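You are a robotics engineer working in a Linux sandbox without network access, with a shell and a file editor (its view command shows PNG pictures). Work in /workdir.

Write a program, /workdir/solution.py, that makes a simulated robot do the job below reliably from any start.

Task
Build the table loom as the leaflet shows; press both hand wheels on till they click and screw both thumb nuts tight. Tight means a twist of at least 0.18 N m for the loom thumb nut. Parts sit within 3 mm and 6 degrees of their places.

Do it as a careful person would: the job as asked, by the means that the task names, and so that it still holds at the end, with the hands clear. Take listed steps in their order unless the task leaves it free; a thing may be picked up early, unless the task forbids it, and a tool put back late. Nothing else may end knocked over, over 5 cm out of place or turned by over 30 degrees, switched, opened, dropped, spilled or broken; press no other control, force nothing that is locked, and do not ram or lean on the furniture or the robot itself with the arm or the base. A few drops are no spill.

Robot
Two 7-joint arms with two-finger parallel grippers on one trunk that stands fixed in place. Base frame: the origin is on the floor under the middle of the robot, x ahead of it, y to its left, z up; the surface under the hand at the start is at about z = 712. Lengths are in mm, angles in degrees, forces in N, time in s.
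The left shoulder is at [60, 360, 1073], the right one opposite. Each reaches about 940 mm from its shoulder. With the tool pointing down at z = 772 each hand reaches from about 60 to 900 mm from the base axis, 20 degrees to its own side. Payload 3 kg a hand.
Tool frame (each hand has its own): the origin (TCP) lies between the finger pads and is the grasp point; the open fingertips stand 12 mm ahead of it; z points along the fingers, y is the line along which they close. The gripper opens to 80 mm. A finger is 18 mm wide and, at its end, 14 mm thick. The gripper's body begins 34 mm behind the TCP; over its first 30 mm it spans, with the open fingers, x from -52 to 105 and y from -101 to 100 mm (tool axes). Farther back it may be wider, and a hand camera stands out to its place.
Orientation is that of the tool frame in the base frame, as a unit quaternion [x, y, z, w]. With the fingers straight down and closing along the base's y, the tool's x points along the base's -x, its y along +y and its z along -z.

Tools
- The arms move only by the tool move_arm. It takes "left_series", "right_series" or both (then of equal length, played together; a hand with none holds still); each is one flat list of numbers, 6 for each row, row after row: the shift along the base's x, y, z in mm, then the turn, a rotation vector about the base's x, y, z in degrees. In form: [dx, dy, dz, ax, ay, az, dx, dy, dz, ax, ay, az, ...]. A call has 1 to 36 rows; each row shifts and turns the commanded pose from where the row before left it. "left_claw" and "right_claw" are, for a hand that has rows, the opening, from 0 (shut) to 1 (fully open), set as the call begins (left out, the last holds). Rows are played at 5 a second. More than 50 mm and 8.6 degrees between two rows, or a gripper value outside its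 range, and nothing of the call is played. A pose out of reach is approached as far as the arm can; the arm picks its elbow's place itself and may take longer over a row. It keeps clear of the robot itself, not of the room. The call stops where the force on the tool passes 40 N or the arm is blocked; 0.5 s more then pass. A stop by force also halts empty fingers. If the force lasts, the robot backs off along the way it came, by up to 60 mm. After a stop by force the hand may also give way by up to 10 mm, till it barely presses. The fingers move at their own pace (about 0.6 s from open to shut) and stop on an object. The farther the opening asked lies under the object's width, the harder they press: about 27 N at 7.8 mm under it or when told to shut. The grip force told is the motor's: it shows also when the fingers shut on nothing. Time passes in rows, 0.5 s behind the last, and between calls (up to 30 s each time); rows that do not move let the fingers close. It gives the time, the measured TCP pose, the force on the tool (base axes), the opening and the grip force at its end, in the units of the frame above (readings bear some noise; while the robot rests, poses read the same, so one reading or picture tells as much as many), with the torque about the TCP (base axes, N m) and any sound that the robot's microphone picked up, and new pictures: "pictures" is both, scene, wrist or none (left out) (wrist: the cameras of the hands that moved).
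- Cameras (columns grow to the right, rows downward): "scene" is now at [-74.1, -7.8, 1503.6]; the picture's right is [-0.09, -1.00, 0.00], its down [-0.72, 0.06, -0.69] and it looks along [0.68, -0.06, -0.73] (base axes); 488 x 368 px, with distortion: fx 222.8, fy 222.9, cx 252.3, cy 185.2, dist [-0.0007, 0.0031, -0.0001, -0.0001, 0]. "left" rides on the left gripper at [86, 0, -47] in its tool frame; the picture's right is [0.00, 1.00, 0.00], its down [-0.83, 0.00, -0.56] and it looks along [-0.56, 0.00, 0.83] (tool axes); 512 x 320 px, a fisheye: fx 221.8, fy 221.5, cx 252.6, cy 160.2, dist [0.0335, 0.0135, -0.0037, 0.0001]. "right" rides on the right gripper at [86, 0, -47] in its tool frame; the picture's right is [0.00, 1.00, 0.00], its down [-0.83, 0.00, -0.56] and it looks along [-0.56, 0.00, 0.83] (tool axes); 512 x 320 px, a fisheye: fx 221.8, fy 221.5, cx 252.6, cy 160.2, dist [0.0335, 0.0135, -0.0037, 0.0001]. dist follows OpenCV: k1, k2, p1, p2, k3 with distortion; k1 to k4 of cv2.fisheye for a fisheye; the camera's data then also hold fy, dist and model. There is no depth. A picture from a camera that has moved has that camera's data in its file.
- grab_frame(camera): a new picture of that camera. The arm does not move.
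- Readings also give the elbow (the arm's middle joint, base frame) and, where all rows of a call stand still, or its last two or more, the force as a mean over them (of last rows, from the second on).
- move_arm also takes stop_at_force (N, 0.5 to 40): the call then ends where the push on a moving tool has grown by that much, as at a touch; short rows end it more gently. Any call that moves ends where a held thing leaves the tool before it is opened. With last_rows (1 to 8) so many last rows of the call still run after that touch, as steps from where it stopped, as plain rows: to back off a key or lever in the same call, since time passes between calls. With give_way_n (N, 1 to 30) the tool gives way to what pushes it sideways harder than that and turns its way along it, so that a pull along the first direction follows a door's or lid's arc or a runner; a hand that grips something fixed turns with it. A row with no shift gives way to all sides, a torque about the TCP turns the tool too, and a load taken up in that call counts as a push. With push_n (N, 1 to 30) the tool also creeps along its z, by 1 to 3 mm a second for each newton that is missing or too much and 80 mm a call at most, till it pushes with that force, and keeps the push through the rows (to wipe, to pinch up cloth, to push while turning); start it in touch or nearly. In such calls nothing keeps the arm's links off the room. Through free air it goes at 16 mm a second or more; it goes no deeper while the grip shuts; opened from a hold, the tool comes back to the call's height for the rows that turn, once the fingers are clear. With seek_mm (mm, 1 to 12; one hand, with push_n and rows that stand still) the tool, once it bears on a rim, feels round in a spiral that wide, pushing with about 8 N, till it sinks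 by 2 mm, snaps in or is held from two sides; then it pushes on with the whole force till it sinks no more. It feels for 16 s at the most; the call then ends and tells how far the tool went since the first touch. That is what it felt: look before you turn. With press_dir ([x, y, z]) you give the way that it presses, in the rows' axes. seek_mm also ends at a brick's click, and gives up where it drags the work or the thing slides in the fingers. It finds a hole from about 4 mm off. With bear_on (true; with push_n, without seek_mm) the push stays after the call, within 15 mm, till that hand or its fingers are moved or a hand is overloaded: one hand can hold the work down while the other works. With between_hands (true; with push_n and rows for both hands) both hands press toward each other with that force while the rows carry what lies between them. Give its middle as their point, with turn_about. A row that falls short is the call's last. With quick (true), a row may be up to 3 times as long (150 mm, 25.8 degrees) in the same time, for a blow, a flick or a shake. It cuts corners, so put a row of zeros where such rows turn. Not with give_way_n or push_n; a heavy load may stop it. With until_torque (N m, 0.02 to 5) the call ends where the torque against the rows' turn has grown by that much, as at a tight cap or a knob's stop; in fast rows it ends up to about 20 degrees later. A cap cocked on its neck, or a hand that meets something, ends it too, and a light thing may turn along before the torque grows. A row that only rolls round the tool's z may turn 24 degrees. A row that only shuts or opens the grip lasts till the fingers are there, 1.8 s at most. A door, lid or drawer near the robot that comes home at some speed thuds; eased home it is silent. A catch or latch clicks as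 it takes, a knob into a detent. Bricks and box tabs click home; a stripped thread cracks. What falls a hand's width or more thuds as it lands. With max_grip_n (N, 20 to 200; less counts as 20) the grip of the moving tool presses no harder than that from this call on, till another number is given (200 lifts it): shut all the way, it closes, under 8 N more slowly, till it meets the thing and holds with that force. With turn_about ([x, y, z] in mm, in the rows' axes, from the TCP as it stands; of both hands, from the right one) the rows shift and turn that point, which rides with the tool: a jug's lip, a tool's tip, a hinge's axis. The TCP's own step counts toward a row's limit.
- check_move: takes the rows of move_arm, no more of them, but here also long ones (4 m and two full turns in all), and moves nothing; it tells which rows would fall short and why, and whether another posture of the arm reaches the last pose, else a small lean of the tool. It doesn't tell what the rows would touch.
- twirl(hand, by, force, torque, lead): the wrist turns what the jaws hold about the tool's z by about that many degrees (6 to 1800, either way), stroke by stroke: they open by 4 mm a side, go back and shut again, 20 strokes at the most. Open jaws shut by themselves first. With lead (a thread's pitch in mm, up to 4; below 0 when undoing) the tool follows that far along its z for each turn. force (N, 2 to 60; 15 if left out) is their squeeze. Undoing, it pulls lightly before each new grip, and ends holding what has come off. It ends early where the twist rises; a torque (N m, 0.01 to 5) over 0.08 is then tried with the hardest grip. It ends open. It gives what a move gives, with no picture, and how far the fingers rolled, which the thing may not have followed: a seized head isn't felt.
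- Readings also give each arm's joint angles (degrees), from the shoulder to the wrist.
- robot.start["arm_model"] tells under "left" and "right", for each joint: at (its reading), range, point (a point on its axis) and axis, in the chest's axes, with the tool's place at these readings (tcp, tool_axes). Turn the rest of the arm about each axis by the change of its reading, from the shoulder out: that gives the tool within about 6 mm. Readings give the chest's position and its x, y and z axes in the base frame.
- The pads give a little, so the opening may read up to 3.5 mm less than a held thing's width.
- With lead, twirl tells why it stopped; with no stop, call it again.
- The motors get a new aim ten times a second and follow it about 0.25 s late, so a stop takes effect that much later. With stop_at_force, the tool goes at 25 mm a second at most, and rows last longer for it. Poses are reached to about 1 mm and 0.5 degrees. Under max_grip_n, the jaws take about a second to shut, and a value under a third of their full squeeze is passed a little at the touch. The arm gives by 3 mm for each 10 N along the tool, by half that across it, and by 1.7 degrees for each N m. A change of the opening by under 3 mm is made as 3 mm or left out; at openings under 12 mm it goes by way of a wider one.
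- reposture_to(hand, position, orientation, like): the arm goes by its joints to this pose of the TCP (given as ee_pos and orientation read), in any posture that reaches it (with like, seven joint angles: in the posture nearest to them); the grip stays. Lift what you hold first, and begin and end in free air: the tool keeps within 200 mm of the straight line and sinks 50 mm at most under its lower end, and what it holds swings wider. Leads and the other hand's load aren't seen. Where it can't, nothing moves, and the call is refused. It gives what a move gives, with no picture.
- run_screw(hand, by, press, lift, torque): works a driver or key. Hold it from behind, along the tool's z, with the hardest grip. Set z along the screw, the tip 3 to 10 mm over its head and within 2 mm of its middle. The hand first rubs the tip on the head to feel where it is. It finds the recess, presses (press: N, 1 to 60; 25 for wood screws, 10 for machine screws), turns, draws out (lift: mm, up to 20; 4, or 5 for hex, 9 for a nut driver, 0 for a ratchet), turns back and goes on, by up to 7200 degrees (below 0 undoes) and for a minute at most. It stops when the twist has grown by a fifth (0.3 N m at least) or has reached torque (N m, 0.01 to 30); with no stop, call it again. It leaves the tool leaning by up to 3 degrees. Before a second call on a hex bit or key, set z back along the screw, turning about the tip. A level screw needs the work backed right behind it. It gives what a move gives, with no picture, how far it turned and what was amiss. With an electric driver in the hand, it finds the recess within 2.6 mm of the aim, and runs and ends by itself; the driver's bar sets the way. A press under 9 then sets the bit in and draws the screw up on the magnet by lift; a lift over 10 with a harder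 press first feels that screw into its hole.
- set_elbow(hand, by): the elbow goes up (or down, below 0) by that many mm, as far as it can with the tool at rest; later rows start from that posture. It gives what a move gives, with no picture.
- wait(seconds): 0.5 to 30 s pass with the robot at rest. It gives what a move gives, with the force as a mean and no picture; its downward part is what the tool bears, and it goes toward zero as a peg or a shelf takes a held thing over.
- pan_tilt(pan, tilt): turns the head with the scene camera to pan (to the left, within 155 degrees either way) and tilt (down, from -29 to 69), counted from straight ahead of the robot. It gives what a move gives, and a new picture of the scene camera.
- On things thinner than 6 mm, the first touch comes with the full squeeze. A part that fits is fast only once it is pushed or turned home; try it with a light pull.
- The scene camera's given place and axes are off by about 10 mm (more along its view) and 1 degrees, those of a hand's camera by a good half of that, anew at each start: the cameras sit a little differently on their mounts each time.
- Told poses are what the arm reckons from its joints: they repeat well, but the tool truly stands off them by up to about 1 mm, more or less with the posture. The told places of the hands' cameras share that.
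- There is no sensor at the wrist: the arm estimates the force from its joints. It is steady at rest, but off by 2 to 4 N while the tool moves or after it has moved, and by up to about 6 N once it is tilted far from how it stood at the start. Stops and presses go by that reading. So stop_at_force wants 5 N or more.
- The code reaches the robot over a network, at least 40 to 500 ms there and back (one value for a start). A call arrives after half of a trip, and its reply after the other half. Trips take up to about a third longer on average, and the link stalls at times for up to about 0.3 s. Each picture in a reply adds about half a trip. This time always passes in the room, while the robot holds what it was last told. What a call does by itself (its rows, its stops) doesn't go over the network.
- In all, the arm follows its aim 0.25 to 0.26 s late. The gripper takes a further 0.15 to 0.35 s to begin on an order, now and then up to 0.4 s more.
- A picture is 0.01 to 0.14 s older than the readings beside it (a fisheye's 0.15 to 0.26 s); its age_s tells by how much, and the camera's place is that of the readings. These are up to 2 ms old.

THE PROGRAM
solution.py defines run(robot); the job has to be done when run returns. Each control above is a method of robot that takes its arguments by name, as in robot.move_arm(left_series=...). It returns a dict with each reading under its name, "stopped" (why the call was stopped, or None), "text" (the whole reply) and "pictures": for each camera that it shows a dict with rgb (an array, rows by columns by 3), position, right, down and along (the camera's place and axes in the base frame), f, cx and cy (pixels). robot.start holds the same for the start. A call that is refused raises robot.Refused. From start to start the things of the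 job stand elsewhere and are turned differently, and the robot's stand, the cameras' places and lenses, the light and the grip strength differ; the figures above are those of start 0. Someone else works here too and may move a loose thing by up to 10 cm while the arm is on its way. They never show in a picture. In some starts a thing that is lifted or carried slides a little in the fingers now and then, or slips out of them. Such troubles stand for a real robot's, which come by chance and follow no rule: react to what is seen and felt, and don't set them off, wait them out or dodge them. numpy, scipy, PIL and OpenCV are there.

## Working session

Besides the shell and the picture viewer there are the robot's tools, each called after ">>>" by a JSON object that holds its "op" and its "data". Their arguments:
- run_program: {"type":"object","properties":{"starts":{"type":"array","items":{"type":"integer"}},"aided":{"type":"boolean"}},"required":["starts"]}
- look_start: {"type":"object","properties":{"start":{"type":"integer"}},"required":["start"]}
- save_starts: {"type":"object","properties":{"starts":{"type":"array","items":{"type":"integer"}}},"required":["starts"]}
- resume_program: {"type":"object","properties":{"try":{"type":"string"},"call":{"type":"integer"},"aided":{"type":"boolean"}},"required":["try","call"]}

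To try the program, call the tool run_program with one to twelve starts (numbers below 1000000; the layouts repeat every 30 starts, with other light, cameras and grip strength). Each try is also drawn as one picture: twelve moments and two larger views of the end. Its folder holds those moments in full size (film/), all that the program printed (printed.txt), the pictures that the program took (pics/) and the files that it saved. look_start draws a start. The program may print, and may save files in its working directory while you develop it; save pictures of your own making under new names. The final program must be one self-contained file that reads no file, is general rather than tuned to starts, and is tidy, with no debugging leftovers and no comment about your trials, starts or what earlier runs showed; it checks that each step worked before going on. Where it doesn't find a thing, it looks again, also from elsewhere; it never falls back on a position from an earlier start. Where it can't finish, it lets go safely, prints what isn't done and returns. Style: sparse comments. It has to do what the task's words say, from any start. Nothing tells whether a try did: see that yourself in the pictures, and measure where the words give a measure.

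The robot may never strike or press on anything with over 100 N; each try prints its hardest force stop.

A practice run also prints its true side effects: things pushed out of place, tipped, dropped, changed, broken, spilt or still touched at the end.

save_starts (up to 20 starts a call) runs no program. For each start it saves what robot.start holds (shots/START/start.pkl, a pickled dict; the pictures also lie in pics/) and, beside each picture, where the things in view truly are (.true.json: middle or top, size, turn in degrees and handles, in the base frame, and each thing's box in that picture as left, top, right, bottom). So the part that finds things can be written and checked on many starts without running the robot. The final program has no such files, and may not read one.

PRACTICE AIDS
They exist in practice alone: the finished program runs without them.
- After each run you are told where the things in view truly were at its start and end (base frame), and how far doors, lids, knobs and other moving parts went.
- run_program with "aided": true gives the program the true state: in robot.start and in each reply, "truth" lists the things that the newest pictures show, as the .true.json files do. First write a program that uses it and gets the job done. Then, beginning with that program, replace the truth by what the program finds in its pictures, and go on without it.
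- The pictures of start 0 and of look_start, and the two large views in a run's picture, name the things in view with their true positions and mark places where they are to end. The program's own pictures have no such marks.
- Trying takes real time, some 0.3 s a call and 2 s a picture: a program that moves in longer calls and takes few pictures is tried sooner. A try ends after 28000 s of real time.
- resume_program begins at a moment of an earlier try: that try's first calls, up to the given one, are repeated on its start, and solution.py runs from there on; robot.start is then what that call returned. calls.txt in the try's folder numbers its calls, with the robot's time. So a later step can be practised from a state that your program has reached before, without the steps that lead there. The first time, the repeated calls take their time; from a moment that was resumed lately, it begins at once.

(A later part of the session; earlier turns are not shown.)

>>> {"op": "run_program", "data": {"starts": [0,1,2,3,4,5,6,7,8,9,10,11], "aided": true}}

```text
start 0: the program ran to its end; ended at 866 s after 386 calls; force stops 0; side effects: none; picture: runs/038_start0/film.png
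truly, at the start (base frame, mm): loom side middle [665.0, 235.0, 784.0], turned 0.0 degrees; loom side middle [665.0, 175.0, 784.0], turned 0.0 degrees; loom beam middle [727.0, -285.0, 731.0], turned -90.0 degrees; loom rod middle [735.0, -405.0, 726.0], turned -90.0 degrees; blue heddle middle [740.0, 115.0, 757.0], turned -90.0 degrees; loom beam middle [727.0, -345.0, 731.0], turned -90.0 degrees; loom rod middle [735.0, -455.0, 726.0], turned -90.0 degrees; yellow heddle middle [740.0, 60.0, 757.0], turned -90.0 degrees; bearing key middle [640.0, 97.0, 731.0], turned 103.0 degrees; bearing key middle [533.0, 31.0, 731.0], turned -11.0 degrees; bearing key middle [599.0, -38.0, 731.0], turned 64.0 degrees; bearing key middle [852.0, 13.0, 725.0], turned 146.0 degrees; loom top bar middle [543.0, -80.0, 731.0], turned 0.0 degrees; loom shuttle middle [499.0, -250.0, 724.0], turned -40.0 degrees; loom hand wheel middle [580.0, -284.0, 738.0], turned -90.0 degrees; loom thumb nut middle [630.0, -456.0, 724.0], turned 71.0 degrees
truly, at the end (base frame, mm): loom side middle [775.0, -110.0, 788.0], turned 90.0 degrees; loom side middle [655.0, -110.0, 788.0], turned -90.0 degrees; loom beam middle [709.0, -170.0, 788.0], turned 103.0 degrees; loom rod middle [735.0, -405.0, 726.0], turned -90.0 degrees; blue heddle middle [656.0, 115.0, 757.0], turned -90.0 degrees; loom beam middle [707.0, -10.0, 762.0], turned -90.0 degrees; loom rod middle [735.0, -455.0, 726.0], turned -90.0 degrees; yellow heddle middle [656.0, 57.0, 757.0], turned -87.0 degrees; bearing key middle [562.0, -196.0, 731.0], turned 150.0 degrees; bearing key middle [533.0, 31.0, 731.0], turned -11.0 degrees; bearing key middle [599.0, -38.0, 731.0], turned 64.0 degrees; bearing key middle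 [574.0, -421.0, 731.0], turned 84.0 degrees; loom top bar middle [543.0, -80.0, 731.0], turned 0.0 degrees; loom shuttle middle [498.0, -250.0, 724.0], turned -40.0 degrees; loom hand wheel middle [580.0, -284.0, 738.0], turned -90.0 degrees; loom thumb nut middle [630.0, -456.0, 724.0], turned 71.0 degrees
Not done: right beam, far left key, near left key, far right key, near right key, left wheel, right wheel, left rod, right rod, blue heddle, yellow heddle, bar, far nut, near nut, shuttle.

start 1: the program ran to its end; ended at 2554 s after 1179 calls; force stops 1, the hardest at 40 N; side effects: none; picture: runs/038_start1/film.png
truly, at the start (base frame, mm): loom side middle [665.0, 235.0, 784.0], turned 0.0 degrees; loom side middle [665.0, 175.0, 784.0], turned 0.0 degrees; loom beam middle [727.0, -285.0, 731.0], turned -90.0 degrees; loom rod middle [735.0, -405.0, 726.0], turned -90.0 degrees; blue heddle middle [740.0, 115.0, 757.0], turned -90.0 degrees; loom beam middle [727.0, -345.0, 731.0], turned -90.0 degrees; loom rod middle [735.0, -455.0, 726.0], turned -90.0 degrees; yellow heddle middle [740.0, 60.0, 757.0], turned -90.0 degrees; bearing key middle [614.0, 306.0, 721.0], turned 4.0 degrees; bearing key middle [632.0, 206.0, 731.0], turned 1.0 degrees; bearing key middle [578.0, 67.0, 731.0], turned 150.0 degrees; bearing key middle [604.0, -132.0, 731.0], turned -47.0 degrees; loom top bar middle [543.0, -80.0, 731.0], turned 0.0 degrees; loom shuttle middle [511.0, 103.0, 726.0], turned -11.0 degrees; loom hand wheel middle [580.0, -284.0, 738.0], turned -90.0 degrees; loom thumb nut middle [544.0, -424.0, 724.0], turned 41.0 degrees
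truly, at the end (base frame, mm): loom side middle [776.0, -110.0, 788.0], turned 90.0 degrees; loom side middle [656.0, -111.0, 788.0], turned -90.0 degrees; loom beam middle [709.0, -10.0, 762.0], turned -90.0 degrees; loom rod middle [728.0, -249.0, 726.0], turned 86.0 degrees; blue heddle middle [716.0, -95.0, 791.0], turned -90.0 degrees; loom beam middle [707.0, -210.0, 762.0], turned -90.0 degrees; loom rod middle [715.0, -48.0, 774.0], turned 90.0 degrees; yellow heddle middle [716.0, -126.0, 791.0], turned -90.0 degrees; bearing key middle [695.0, -290.0, 727.0], turned 59.0 degrees; bearing key middle [657.0, -11.0, 783.0], turned -90.0 degrees; bearing key middle [656.0, -210.0, 783.0], turned -90.0 degrees; bearing key middle [776.0, -10.0, 783.0], turned -90.0 degrees; loom top bar middle [716.0, -110.0, 839.0], turned -90.0 degrees; loom shuttle middle [687.0, -73.0, 765.0], turned 81.0 degrees; loom hand wheel middle [635.0, -11.0, 762.0], turned -90.0 degrees; loom thumb nut middle [776.0, -110.0, 850.0], turned -160.0 degrees
SKIP right rod
The far nut bears about 0.35 N m after 5.97 turns.
SKIP near nut
SKIP shuttle
The loom is built.

start 2: the program ran to its end; ended at 2073 s after 1035 calls; force stops 0; side effects: none; picture: runs/038_start2/film.png
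truly, at the start (base frame, mm): loom side middle [665.0, 235.0, 784.0], turned 0.0 degrees; loom side middle [665.0, 175.0, 784.0], turned 0.0 degrees; loom beam middle [727.0, -285.0, 731.0], turned -90.0 degrees; loom rod middle [735.0, -405.0, 726.0], turned -90.0 degrees; blue heddle middle [740.0, 115.0, 757.0], turned -90.0 degrees; loom beam middle [727.0, -345.0, 731.0], turned -90.0 degrees; loom rod middle [735.0, -455.0, 726.0], turned -90.0 degrees; yellow heddle middle [740.0, 60.0, 757.0], turned -90.0 degrees; bearing key middle [645.0, 108.0, 731.0], turned -70.0 degrees; bearing key middle [833.0, 42.0, 725.0], turned 0.0 degrees; bearing key middle [516.0, 120.0, 731.0], turned -105.0 degrees; bearing key middle [652.0, 299.0, 725.0], turned 153.0 degrees; loom top bar middle [543.0, -80.0, 731.0], turned 0.0 degrees; loom shuttle middle [513.0, -243.0, 726.0], turned -13.0 degrees; loom hand wheel middle [580.0, -284.0, 738.0], turned -90.0 degrees; loom thumb nut middle [512.0, -343.0, 724.0], turned 123.0 degrees
truly, at the end (base frame, mm): loom side middle [779.0, -109.0, 788.0], turned 90.0 degrees; loom side middle [660.0, -110.0, 788.0], turned -90.0 degrees; loom beam middle [712.0, -10.0, 762.0], turned -90.0 degrees; loom rod middle [720.0, -48.0, 774.0], turned -90.0 degrees; blue heddle middle [718.0, -94.0, 791.0], turned 90.0 degrees; loom beam middle [711.0, -209.0, 762.0], turned -90.0 degrees; loom rod middle [720.0, -171.0, 774.0], turned -90.0 degrees; yellow heddle middle [654.0, 43.0, 754.0], turned -116.0 degrees; bearing key middle [779.0, -209.0, 783.0], turned 90.0 degrees; bearing key middle [871.0, 34.0, 725.0], turned -81.0 degrees; bearing key middle [706.0, -263.0, 731.0], turned -3.0 degrees; bearing key middle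 [779.0, -10.0, 783.0], turned -90.0 degrees; loom top bar middle [720.0, -109.0, 839.0], turned -90.0 degrees; loom shuttle middle [719.0, -110.0, 847.0], turned -89.0 degrees; loom hand wheel middle [638.0, -11.0, 762.0], turned -90.0 degrees; loom thumb nut middle [779.0, -109.0, 850.0], turned 106.0 degrees
SKIP near left key
SKIP right wheel
SKIP yellow heddle
The far nut bears about 0.38 N m after 5.97 turns.
The loom is built.

start 3: the program ran to its end; ended at 1570 s after 728 calls; force stops 0; side effects: none; picture: runs/038_start3/film.png
truly, at the start (base frame, mm): loom side middle [665.0, 235.0, 784.0], turned 0.0 degrees; loom side middle [665.0, 175.0, 784.0], turned 0.0 degrees; loom beam middle [727.0, -285.0, 731.0], turned -90.0 degrees; loom rod middle [735.0, -405.0, 726.0], turned -90.0 degrees; blue heddle middle [740.0, 115.0, 757.0], turned -90.0 degrees; loom beam middle [727.0, -345.0, 731.0], turned -90.0 degrees; loom rod middle [735.0, -455.0, 726.0], turned -90.0 degrees; yellow heddle middle [740.0, 60.0, 757.0], turned -90.0 degrees; bearing key middle [615.0, 80.0, 731.0], turned 178.0 degrees; bearing key middle [611.0, -155.0, 731.0], turned -127.0 degrees; bearing key middle [511.0, 208.0, 731.0], turned -76.0 degrees; bearing key middle [589.0, 40.0, 731.0], turned 167.0 degrees; loom top bar middle [543.0, -80.0, 731.0], turned 0.0 degrees; loom shuttle middle [827.0, -182.0, 724.0], turned 178.0 degrees; loom hand wheel middle [580.0, -284.0, 738.0], turned -90.0 degrees; loom thumb nut middle [621.0, -477.0, 724.0], turned 38.0 degrees
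truly, at the end (base frame, mm): loom side middle [775.0, -111.0, 788.0], turned 90.0 degrees; loom side middle [655.0, -111.0, 788.0], turned -90.0 degrees; loom beam middle [716.0, -210.0, 777.0], turned -40.0 degrees; loom rod middle [735.0, -405.0, 726.0], turned -90.0 degrees; blue heddle middle [740.0, 115.0, 757.0], turned -90.0 degrees; loom beam middle [706.0, -10.0, 762.0], turned -90.0 degrees; loom rod middle [735.0, -455.0, 726.0], turned -90.0 degrees; yellow heddle middle [740.0, 60.0, 757.0], turned -90.0 degrees; bearing key middle [582.0, 93.0, 731.0], turned 173.0 degrees; bearing key middle [611.0, -155.0, 731.0], turned -127.0 degrees; bearing key middle [511.0, 208.0, 731.0], turned -76.0 degrees; bearing key middle [589.0, 40.0, 731.0], turned 167.0 degrees; loom top bar middle [543.0, -80.0, 731.0], turned 0.0 degrees; loom shuttle middle [544.0, -209.0, 726.0], turned -120.0 degrees; loom hand wheel middle [580.0, -284.0, 738.0], turned -90.0 degrees; loom thumb nut middle [621.0, -477.0, 724.0], turned 38.0 degrees
Not done: right beam, far left key, near left key, far right key, near right key, left wheel, right wheel, left rod, right rod, blue heddle, yellow heddle, bar, far nut, near nut, shuttle.

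start 4: the program ran to its end; ended at 1861 s after 1072 calls; force stops 0; side effects: none; picture: runs/038_start4/film.png
truly, at the start (base frame, mm): loom side middle [665.0, 135.0, 784.0], turned 0.0 degrees; loom side middle [665.0, 75.0, 784.0], turned 0.0 degrees; loom beam middle [727.0, -384.0, 731.0], turned -90.0 degrees; loom rod middle [735.0, -504.0, 726.0], turned -90.0 degrees; blue heddle middle [740.0, 15.0, 757.0], turned -90.0 degrees; loom beam middle [727.0, -444.0, 731.0], turned -90.0 degrees; loom rod middle [735.0, -554.0, 726.0], turned -90.0 degrees; yellow heddle middle [740.0, -40.0, 757.0], turned -90.0 degrees; bearing key middle [585.0, -76.0, 731.0], turned 11.0 degrees; bearing key middle [496.0, 48.0, 725.0], turned 82.0 degrees; bearing key middle [513.0, -62.0, 731.0], turned -116.0 degrees; bearing key middle [828.0, -134.0, 725.0], turned -92.0 degrees; loom top bar middle [543.0, -180.0, 731.0], turned 0.0 degrees; loom shuttle middle [546.0, -548.0, 726.0], turned 56.0 degrees; loom hand wheel middle [580.0, -384.0, 738.0], turned -90.0 degrees; loom thumb nut middle [834.0, -571.0, 718.0], turned 144.0 degrees
truly, at the end (base frame, mm): loom side middle [777.0, -210.0, 788.0], turned -90.0 degrees; loom side middle [657.0, -210.0, 788.0], turned -90.0 degrees; loom beam middle [710.0, -110.0, 762.0], turned -90.0 degrees; loom rod middle [718.0, -148.0, 774.0], turned 90.0 degrees; blue heddle middle [717.0, -194.0, 791.0], turned -90.0 degrees; loom beam middle [710.0, -311.0, 762.0], turned -90.0 degrees; loom rod middle [718.0, -272.0, 774.0], turned -90.0 degrees; yellow heddle middle [717.0, -226.0, 791.0], turned -90.0 degrees; bearing key middle [657.0, -110.0, 783.0], turned -90.0 degrees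; bearing key middle [657.0, -310.0, 783.0], turned 90.0 degrees; bearing key middle [777.0, -310.0, 783.0], turned -90.0 degrees; bearing key middle [777.0, -111.0, 783.0], turned -90.0 degrees; loom top bar middle [717.0, -211.0, 839.0], turned 90.0 degrees; loom shuttle middle [716.0, -210.0, 847.0], turned -91.0 degrees; loom hand wheel middle [637.0, -110.0, 762.0], turned -90.0 degrees; loom thumb nut middle [777.0, -210.0, 850.0], turned -146.0 degrees
The far nut bears about 0.40 N m after 5.96 turns.
SKIP near nut
The loom is built.

start 5: the program ran to its end; ended at 1407 s after 783 calls; force stops 0; side effects: none; picture: runs/038_start5/film.png
truly, at the start (base frame, mm): loom side middle [665.0, 235.0, 784.0], turned 0.0 degrees; loom side middle [665.0, 175.0, 784.0], turned 0.0 degrees; loom beam middle [727.0, -285.0, 731.0], turned -90.0 degrees; loom rod middle [735.0, -405.0, 726.0], turned -90.0 degrees; blue heddle middle [740.0, 115.0, 757.0], turned -90.0 degrees; loom beam middle [727.0, -345.0, 731.0], turned -90.0 degrees; loom rod middle [735.0, -455.0, 726.0], turned -90.0 degrees; yellow heddle middle [740.0, 60.0, 757.0], turned -90.0 degrees; bearing key middle [596.0, 284.0, 725.0], turned 0.0 degrees; bearing key middle [501.0, 41.0, 725.0], turned -78.0 degrees; bearing key middle [689.0, 146.0, 731.0], turned -178.0 degrees; bearing key middle [835.0, 35.0, 725.0], turned 106.0 degrees; loom top bar middle [543.0, -80.0, 731.0], turned 0.0 degrees; loom shuttle middle [508.0, -210.0, 726.0], turned 40.0 degrees; loom hand wheel middle [580.0, -284.0, 738.0], turned -90.0 degrees; loom thumb nut middle [605.0, -430.0, 724.0], turned -90.0 degrees
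truly, at the end (base frame, mm): loom side middle [777.0, -110.0, 788.0], turned 90.0 degrees; loom side middle [657.0, -110.0, 788.0], turned 90.0 degrees; loom beam middle [710.0, -11.0, 762.0], turned -90.0 degrees; loom rod middle [717.0, -49.0, 774.0], turned 90.0 degrees; blue heddle middle [717.0, -95.0, 791.0], turned 90.0 degrees; loom beam middle [710.0, -210.0, 762.0], turned -90.0 degrees; loom rod middle [717.0, -172.0, 774.0], turned 90.0 degrees; yellow heddle middle [717.0, -127.0, 791.0], turned -90.0 degrees; bearing key middle [657.0, -10.0, 783.0], turned -90.0 degrees; bearing key middle [657.0, -210.0, 783.0], turned -91.0 degrees; bearing key middle [690.0, 146.0, 731.0], turned -178.0 degrees; bearing key middle [776.0, -210.0, 783.0], turned -90.0 degrees; loom top bar middle [717.0, -111.0, 839.0], turned -90.0 degrees; loom shuttle middle [717.0, -111.0, 847.0], turned 90.0 degrees; loom hand wheel middle [636.0, -10.0, 762.0], turned -90.0 degrees; loom thumb nut middle [657.0, -110.0, 856.0], turned -178.0 degrees
SKIP far left key
The far nut bears about 0.29 N m after 5.97 turns.
The loom is built.

start 6: the program ran to its end; ended at 2695 s after 1424 calls; force stops 0; side effects: none; picture: runs/038_start6/film.png
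truly, at the start (base frame, mm): loom side middle [665.0, 235.0, 784.0], turned 0.0 degrees; loom side middle [665.0, 175.0, 784.0], turned 0.0 degrees; loom beam middle [727.0, -285.0, 731.0], turned -90.0 degrees; loom rod middle [735.0, -405.0, 726.0], turned -90.0 degrees; blue heddle middle [740.0, 115.0, 757.0], turned -90.0 degrees; loom beam middle [727.0, -345.0, 731.0], turned -90.0 degrees; loom rod middle [735.0, -455.0, 726.0], turned -90.0 degrees; yellow heddle middle [740.0, 60.0, 757.0], turned -90.0 degrees; bearing key middle [630.0, 73.0, 731.0], turned 119.0 degrees; bearing key middle [514.0, 35.0, 731.0], turned -171.0 degrees; bearing key middle [585.0, 42.0, 731.0], turned -102.0 degrees; bearing key middle [595.0, -207.0, 731.0], turned 51.0 degrees; loom top bar middle [543.0, -80.0, 731.0], turned 0.0 degrees; loom shuttle middle [613.0, -286.0, 726.0], turned 179.0 degrees; loom hand wheel middle [580.0, -284.0, 738.0], turned -90.0 degrees; loom thumb nut middle [699.0, -498.0, 719.0], turned 1.0 degrees
truly, at the end (base frame, mm): loom side middle [779.0, -110.0, 788.0], turned 89.0 degrees; loom side middle [659.0, -110.0, 788.0], turned -91.0 degrees; loom beam middle [713.0, -10.0, 762.0], turned -91.0 degrees; loom rod middle [721.0, -48.0, 774.0], turned 90.0 degrees; blue heddle middle [719.0, -94.0, 791.0], turned -90.0 degrees; loom beam middle [711.0, -210.0, 762.0], turned -90.0 degrees; loom rod middle [719.0, -172.0, 774.0], turned -90.0 degrees; yellow heddle middle [727.0, -174.0, 793.0], turned -90.0 degrees; bearing key middle [778.0, -210.0, 783.0], turned 89.0 degrees; bearing key middle [660.0, -10.0, 783.0], turned 89.0 degrees; bearing key middle [657.0, -210.0, 783.0], turned -91.0 degrees; bearing key middle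 [781.0, -11.0, 783.0], turned -91.0 degrees; loom top bar middle [719.0, -109.0, 839.0], turned 90.0 degrees; loom shuttle middle [718.0, -109.0, 850.0], turned -90.0 degrees; loom hand wheel middle [630.0, -82.0, 735.0], turned -34.0 degrees; loom thumb nut middle [583.0, -74.0, 724.0], turned -53.0 degrees
SKIP right wheel
SKIP yellow heddle
The far nut bears about 0.16 N m after 5.97 turns.
SKIP near nut
SKIP shuttle
The loom is built.

start 7: the program ran to its end; ended at 1669 s after 842 calls; force stops 0; side effects: none; picture: runs/038_start7/film.png
truly, at the start (base frame, mm): loom side middle [665.0, 235.0, 784.0], turned 0.0 degrees; loom side middle [665.0, 175.0, 784.0], turned 0.0 degrees; loom beam middle [727.0, -284.0, 731.0], turned -90.0 degrees; loom rod middle [735.0, -404.0, 726.0], turned -90.0 degrees; blue heddle middle [740.0, 115.0, 757.0], turned -90.0 degrees; loom beam middle [727.0, -344.0, 731.0], turned -90.0 degrees; loom rod middle [735.0, -454.0, 726.0], turned -90.0 degrees; yellow heddle middle [740.0, 60.0, 757.0], turned -90.0 degrees; bearing key middle [539.0, 81.0, 731.0], turned 37.0 degrees; bearing key middle [852.0, -131.0, 721.0], turned -84.0 degrees; bearing key middle [603.0, -41.0, 731.0], turned -47.0 degrees; bearing key middle [605.0, -140.0, 731.0], turned -24.0 degrees; loom top bar middle [543.0, -80.0, 731.0], turned 0.0 degrees; loom shuttle middle [562.0, -404.0, 726.0], turned -89.0 degrees; loom hand wheel middle [580.0, -284.0, 738.0], turned -90.0 degrees; loom thumb nut middle [499.0, -473.0, 719.0], turned -21.0 degrees
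truly, at the end (base frame, mm): loom side middle [773.0, 36.0, 782.0], turned 170.0 degrees; loom side middle [655.0, -111.0, 788.0], turned -90.0 degrees; loom beam middle [728.0, -284.0, 731.0], turned -90.0 degrees; loom rod middle [735.0, -404.0, 726.0], turned -90.0 degrees; blue heddle middle [740.0, 115.0, 757.0], turned -90.0 degrees; loom beam middle [728.0, -344.0, 731.0], turned -90.0 degrees; loom rod middle [735.0, -454.0, 726.0], turned -90.0 degrees; yellow heddle middle [740.0, 65.0, 758.0], turned -90.0 degrees; bearing key middle [539.0, 81.0, 731.0], turned 37.0 degrees; bearing key middle [545.0, -181.0, 731.0], turned 91.0 degrees; bearing key middle [545.0, -210.0, 731.0], turned 180.0 degrees; bearing key middle [636.0, -391.0, 731.0], turned -29.0 degrees; loom top bar middle [543.0, -80.0, 731.0], turned 0.0 degrees; loom shuttle middle [562.0, -404.0, 726.0], turned -89.0 degrees; loom hand wheel middle [580.0, -284.0, 738.0], turned -90.0 degrees; loom thumb nut middle [499.0, -473.0, 719.0], turned -21.0 degrees
Not done: far side, left beam, right beam, far left key, near left key, far right key, near right key, left wheel, right wheel, left rod, right rod, blue heddle, yellow heddle, bar, far nut, near nut, shuttle.

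start 8: the program ran to its end; ended at 1354 s after 669 calls; force stops 0; side effects: none; picture: runs/038_start8/film.png
truly, at the start (base frame, mm): loom side middle [665.0, 235.0, 784.0], turned 0.0 degrees; loom side middle [665.0, 175.0, 784.0], turned 0.0 degrees; loom beam middle [727.0, -285.0, 731.0], turned -90.0 degrees; loom rod middle [735.0, -405.0, 726.0], turned -90.0 degrees; blue heddle middle [740.0, 115.0, 757.0], turned -90.0 degrees; loom beam middle [727.0, -345.0, 731.0], turned -90.0 degrees; loom rod middle [735.0, -455.0, 726.0], turned -90.0 degrees; yellow heddle middle [740.0, 60.0, 757.0], turned -90.0 degrees; bearing key middle [587.0, 42.0, 731.0], turned 132.0 degrees; bearing key middle [612.0, -102.0, 731.0], turned 70.0 degrees; bearing key middle [600.0, -51.0, 731.0], turned -144.0 degrees; bearing key middle [611.0, 300.0, 725.0], turned 168.0 degrees; loom top bar middle [543.0, -80.0, 731.0], turned 0.0 degrees; loom shuttle middle [519.0, -234.0, 726.0], turned 142.0 degrees; loom hand wheel middle [580.0, -284.0, 738.0], turned -90.0 degrees; loom thumb nut middle [639.0, -446.0, 724.0], turned 15.0 degrees
truly, at the end (base frame, mm): loom side middle [778.0, -111.0, 788.0], turned 90.0 degrees; loom side middle [657.0, -110.0, 788.0], turned -90.0 degrees; loom beam middle [711.0, -10.0, 762.0], turned -90.0 degrees; loom rod middle [718.0, -49.0, 774.0], turned 90.0 degrees; blue heddle middle [717.0, -95.0, 791.0], turned -90.0 degrees; loom beam middle [710.0, -210.0, 762.0], turned -91.0 degrees; loom rod middle [718.0, -173.0, 774.0], turned -90.0 degrees; yellow heddle middle [717.0, -127.0, 791.0], turned -90.0 degrees; bearing key middle [657.0, -211.0, 783.0], turned -90.0 degrees; bearing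 key middle [778.0, -11.0, 783.0], turned -90.0 degrees; bearing key middle [777.0, -211.0, 783.0], turned -90.0 degrees; bearing key middle [657.0, -10.0, 783.0], turned -90.0 degrees; loom top bar middle [717.0, -110.0, 839.0], turned 90.0 degrees; loom shuttle middle [718.0, -110.0, 847.0], turned -90.0 degrees; loom hand wheel middle [637.0, -10.0, 762.0], turned -90.0 degrees; loom thumb nut middle [778.0, -111.0, 850.0], turned -179.0 degrees
The far nut bears about 0.41 N m after 5.97 turns.
The loom is built.

start 9: the program ran to its end; ended at 1594 s after 834 calls; force stops 0; side effects: none; picture: runs/038_start9/film.png
truly, at the start (base frame, mm): loom side middle [665.0, 235.0, 784.0], turned 0.0 degrees; loom side middle [665.0, 175.0, 784.0], turned 0.0 degrees; loom beam middle [727.0, -285.0, 731.0], turned -90.0 degrees; loom rod middle [735.0, -405.0, 726.0], turned -90.0 degrees; blue heddle middle [740.0, 115.0, 757.0], turned -90.0 degrees; loom beam middle [727.0, -345.0, 731.0], turned -90.0 degrees; loom rod middle [735.0, -455.0, 726.0], turned -90.0 degrees; yellow heddle middle [740.0, 60.0, 757.0], turned -90.0 degrees; bearing key middle [513.0, 88.0, 731.0], turned 118.0 degrees; bearing key middle [511.0, 20.0, 731.0], turned 162.0 degrees; bearing key middle [851.0, -17.0, 721.0], turned 116.0 degrees; bearing key middle [655.0, 304.0, 721.0], turned -170.0 degrees; loom top bar middle [543.0, -80.0, 731.0], turned 0.0 degrees; loom shuttle middle [548.0, -213.0, 726.0], turned -121.0 degrees; loom hand wheel middle [580.0, -284.0, 738.0], turned -90.0 degrees; loom thumb nut middle [626.0, -448.0, 724.0], turned 89.0 degrees
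truly, at the end (base frame, mm): loom side middle [655.0, -111.0, 788.0], turned -90.0 degrees; loom side middle [734.0, -123.0, 738.0], turned 86.0 degrees; loom beam middle [727.0, -285.0, 731.0], turned -90.0 degrees; loom rod middle [735.0, -405.0, 726.0], turned -90.0 degrees; blue heddle middle [656.0, 115.0, 757.0], turned -90.0 degrees; loom beam middle [727.0, -345.0, 731.0], turned -90.0 degrees; loom rod middle [735.0, -455.0, 726.0], turned -90.0 degrees; yellow heddle middle [656.0, 58.0, 757.0], turned -88.0 degrees; bearing key middle [513.0, 88.0, 731.0], turned 118.0 degrees; bearing key middle [511.0, 20.0, 731.0], turned 162.0 degrees; bearing key middle [545.0, -421.0, 727.0], turned 0.0 degrees; bearing key middle [655.0, 304.0, 721.0], turned -170.0 degrees; loom top bar middle [543.0, -80.0, 731.0], turned 0.0 degrees; loom shuttle middle [548.0, -213.0, 726.0], turned -121.0 degrees; loom hand wheel middle [580.0, -284.0, 738.0], turned -90.0 degrees; loom thumb nut middle [626.0, -448.0, 724.0], turned 89.0 degrees
Not done: far side, left beam, right beam, far left key, near left key, far right key, near right key, left wheel, right wheel, left rod, right rod, blue heddle, yellow heddle, bar, far nut, near nut, shuttle.

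start 10: the program ran to its end; ended at 589 s after 316 calls; force stops 0; side effects: none; picture: runs/038_start10/film.png
truly, at the start (base frame, mm): loom side middle [665.0, 235.0, 784.0], turned 0.0 degrees; loom side middle [665.0, 175.0, 784.0], turned 0.0 degrees; loom beam middle [727.0, -285.0, 731.0], turned -90.0 degrees; loom rod middle [735.0, -405.0, 726.0], turned -90.0 degrees; blue heddle middle [740.0, 115.0, 757.0], turned -90.0 degrees; loom beam middle [727.0, -345.0, 731.0], turned -90.0 degrees; loom rod middle [735.0, -455.0, 726.0], turned -90.0 degrees; yellow heddle middle [740.0, 60.0, 757.0], turned -90.0 degrees; bearing key middle [610.0, -33.0, 731.0], turned -52.0 degrees; bearing key middle [566.0, 62.0, 731.0], turned 93.0 degrees; bearing key middle [520.0, 146.0, 731.0], turned 6.0 degrees; bearing key middle [597.0, -151.0, 731.0], turned -71.0 degrees; loom top bar middle [543.0, -80.0, 731.0], turned 0.0 degrees; loom shuttle middle [514.0, -203.0, 726.0], turned 97.0 degrees; loom hand wheel middle [580.0, -284.0, 738.0], turned -90.0 degrees; loom thumb nut middle [614.0, -394.0, 724.0], turned 19.0 degrees
truly, at the end (base frame, mm): loom side middle [775.0, -110.0, 788.0], turned 90.0 degrees; loom side middle [655.0, -110.0, 788.0], turned -90.0 degrees; loom beam middle [717.0, -198.0, 780.0], turned 98.0 degrees; loom rod middle [735.0, -404.0, 726.0], turned -90.0 degrees; blue heddle middle [740.0, 115.0, 757.0], turned -90.0 degrees; loom beam middle [708.0, -9.0, 762.0], turned -90.0 degrees; loom rod middle [735.0, -454.0, 726.0], turned -90.0 degrees; yellow heddle middle [740.0, 60.0, 757.0], turned -90.0 degrees; bearing key middle [610.0, -33.0, 731.0], turned -52.0 degrees; bearing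 key middle [566.0, 62.0, 731.0], turned 93.0 degrees; bearing key middle [520.0, 146.0, 731.0], turned 6.0 degrees; bearing key middle [597.0, -151.0, 731.0], turned -71.0 degrees; loom top bar middle [543.0, -80.0, 731.0], turned 0.0 degrees; loom shuttle middle [514.0, -203.0, 726.0], turned 97.0 degrees; loom hand wheel middle [580.0, -284.0, 738.0], turned -90.0 degrees; loom thumb nut middle [614.0, -394.0, 724.0], turned 19.0 degrees
Not done: right beam, far left key, near left key, far right key, near right key, left wheel, right wheel, left rod, right rod, blue heddle, yellow heddle, bar, far nut, near nut, shuttle.

start 11: the program ran to its end; ended at 2040 s after 894 calls; force stops 0; side effects: none; picture: runs/038_start11/film.png
truly, at the start (base frame, mm): loom side middle [665.0, 235.0, 784.0], turned 0.0 degrees; loom side middle [665.0, 175.0, 784.0], turned 0.0 degrees; loom beam middle [727.0, -285.0, 731.0], turned -90.0 degrees; loom rod middle [735.0, -405.0, 726.0], turned -90.0 degrees; blue heddle middle [740.0, 115.0, 757.0], turned -90.0 degrees; loom beam middle [727.0, -345.0, 731.0], turned -90.0 degrees; loom rod middle [735.0, -455.0, 726.0], turned -90.0 degrees; yellow heddle middle [740.0, 60.0, 757.0], turned -90.0 degrees; bearing key middle [834.0, -22.0, 725.0], turned 1.0 degrees; bearing key middle [576.0, 114.0, 727.0], turned 109.0 degrees; bearing key middle [637.0, 133.0, 731.0], turned -139.0 degrees; bearing key middle [603.0, 20.0, 731.0], turned 105.0 degrees; loom top bar middle [543.0, -80.0, 731.0], turned 0.0 degrees; loom shuttle middle [534.0, -224.0, 726.0], turned -174.0 degrees; loom hand wheel middle [580.0, -284.0, 738.0], turned -90.0 degrees; loom thumb nut middle [515.0, -326.0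, 724.0], turned 148.0 degrees
truly, at the end (base frame, mm): loom side middle [665.0, 108.0, 786.0], turned 50.0 degrees; loom side middle [655.0, -111.0, 788.0], turned -90.0 degrees; loom beam middle [727.0, -285.0, 731.0], turned -90.0 degrees; loom rod middle [735.0, -405.0, 726.0], turned -90.0 degrees; blue heddle middle [750.0, 113.0, 758.0], turned -90.0 degrees; loom beam middle [727.0, -345.0, 731.0], turned -90.0 degrees; loom rod middle [735.0, -455.0, 726.0], turned -90.0 degrees; yellow heddle middle [740.0, 60.0, 757.0], turned -90.0 degrees; bearing key middle [545.0, -420.0, 731.0], turned -150.0 degrees; bearing key middle [576.0, 114.0, 727.0], turned 109.0 degrees; bearing key middle [637.0, 147.0, 731.0], turned -132.0 degrees; bearing key middle [603.0, 20.0, 731.0], turned 105.0 degrees; loom top bar middle [543.0, -80.0, 731.0], turned 0.0 degrees; loom shuttle middle [534.0, -224.0, 726.0], turned -174.0 degrees; loom hand wheel middle [580.0, -284.0, 738.0], turned -90.0 degrees; loom thumb nut middle [515.0, -326.0, 724.0], turned 148.0 degrees
Not done: far side, left beam, right beam, far left key, near left key, far right key, near right key, left wheel, right wheel, left rod, right rod, blue heddle, yellow heddle, bar, far nut, near nut, shuttle.
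```

```bash
cd /workdir && ls && wc -l src/*.py && ls tries | tail -30
```

```text
L
S
dev
mk.py
pics
runs
shots
solution.py
src
src_015
src_020
src_021
src_024
src_027
src_032
src_034
src_036
src_038
start0
tab.py
tmp
up.py
   231 src/a_geom.py
    82 src/b_parts.py
   192 src/c_arm.py
   134 src/d_view.py
   159 src/e_fit.py
   176 src/f_find.py
   322 src/g_plan.py
   242 src/h_look.py
   454 src/i_build.py
  1992 totalls: cannot access 'tries': No such file or directory
```

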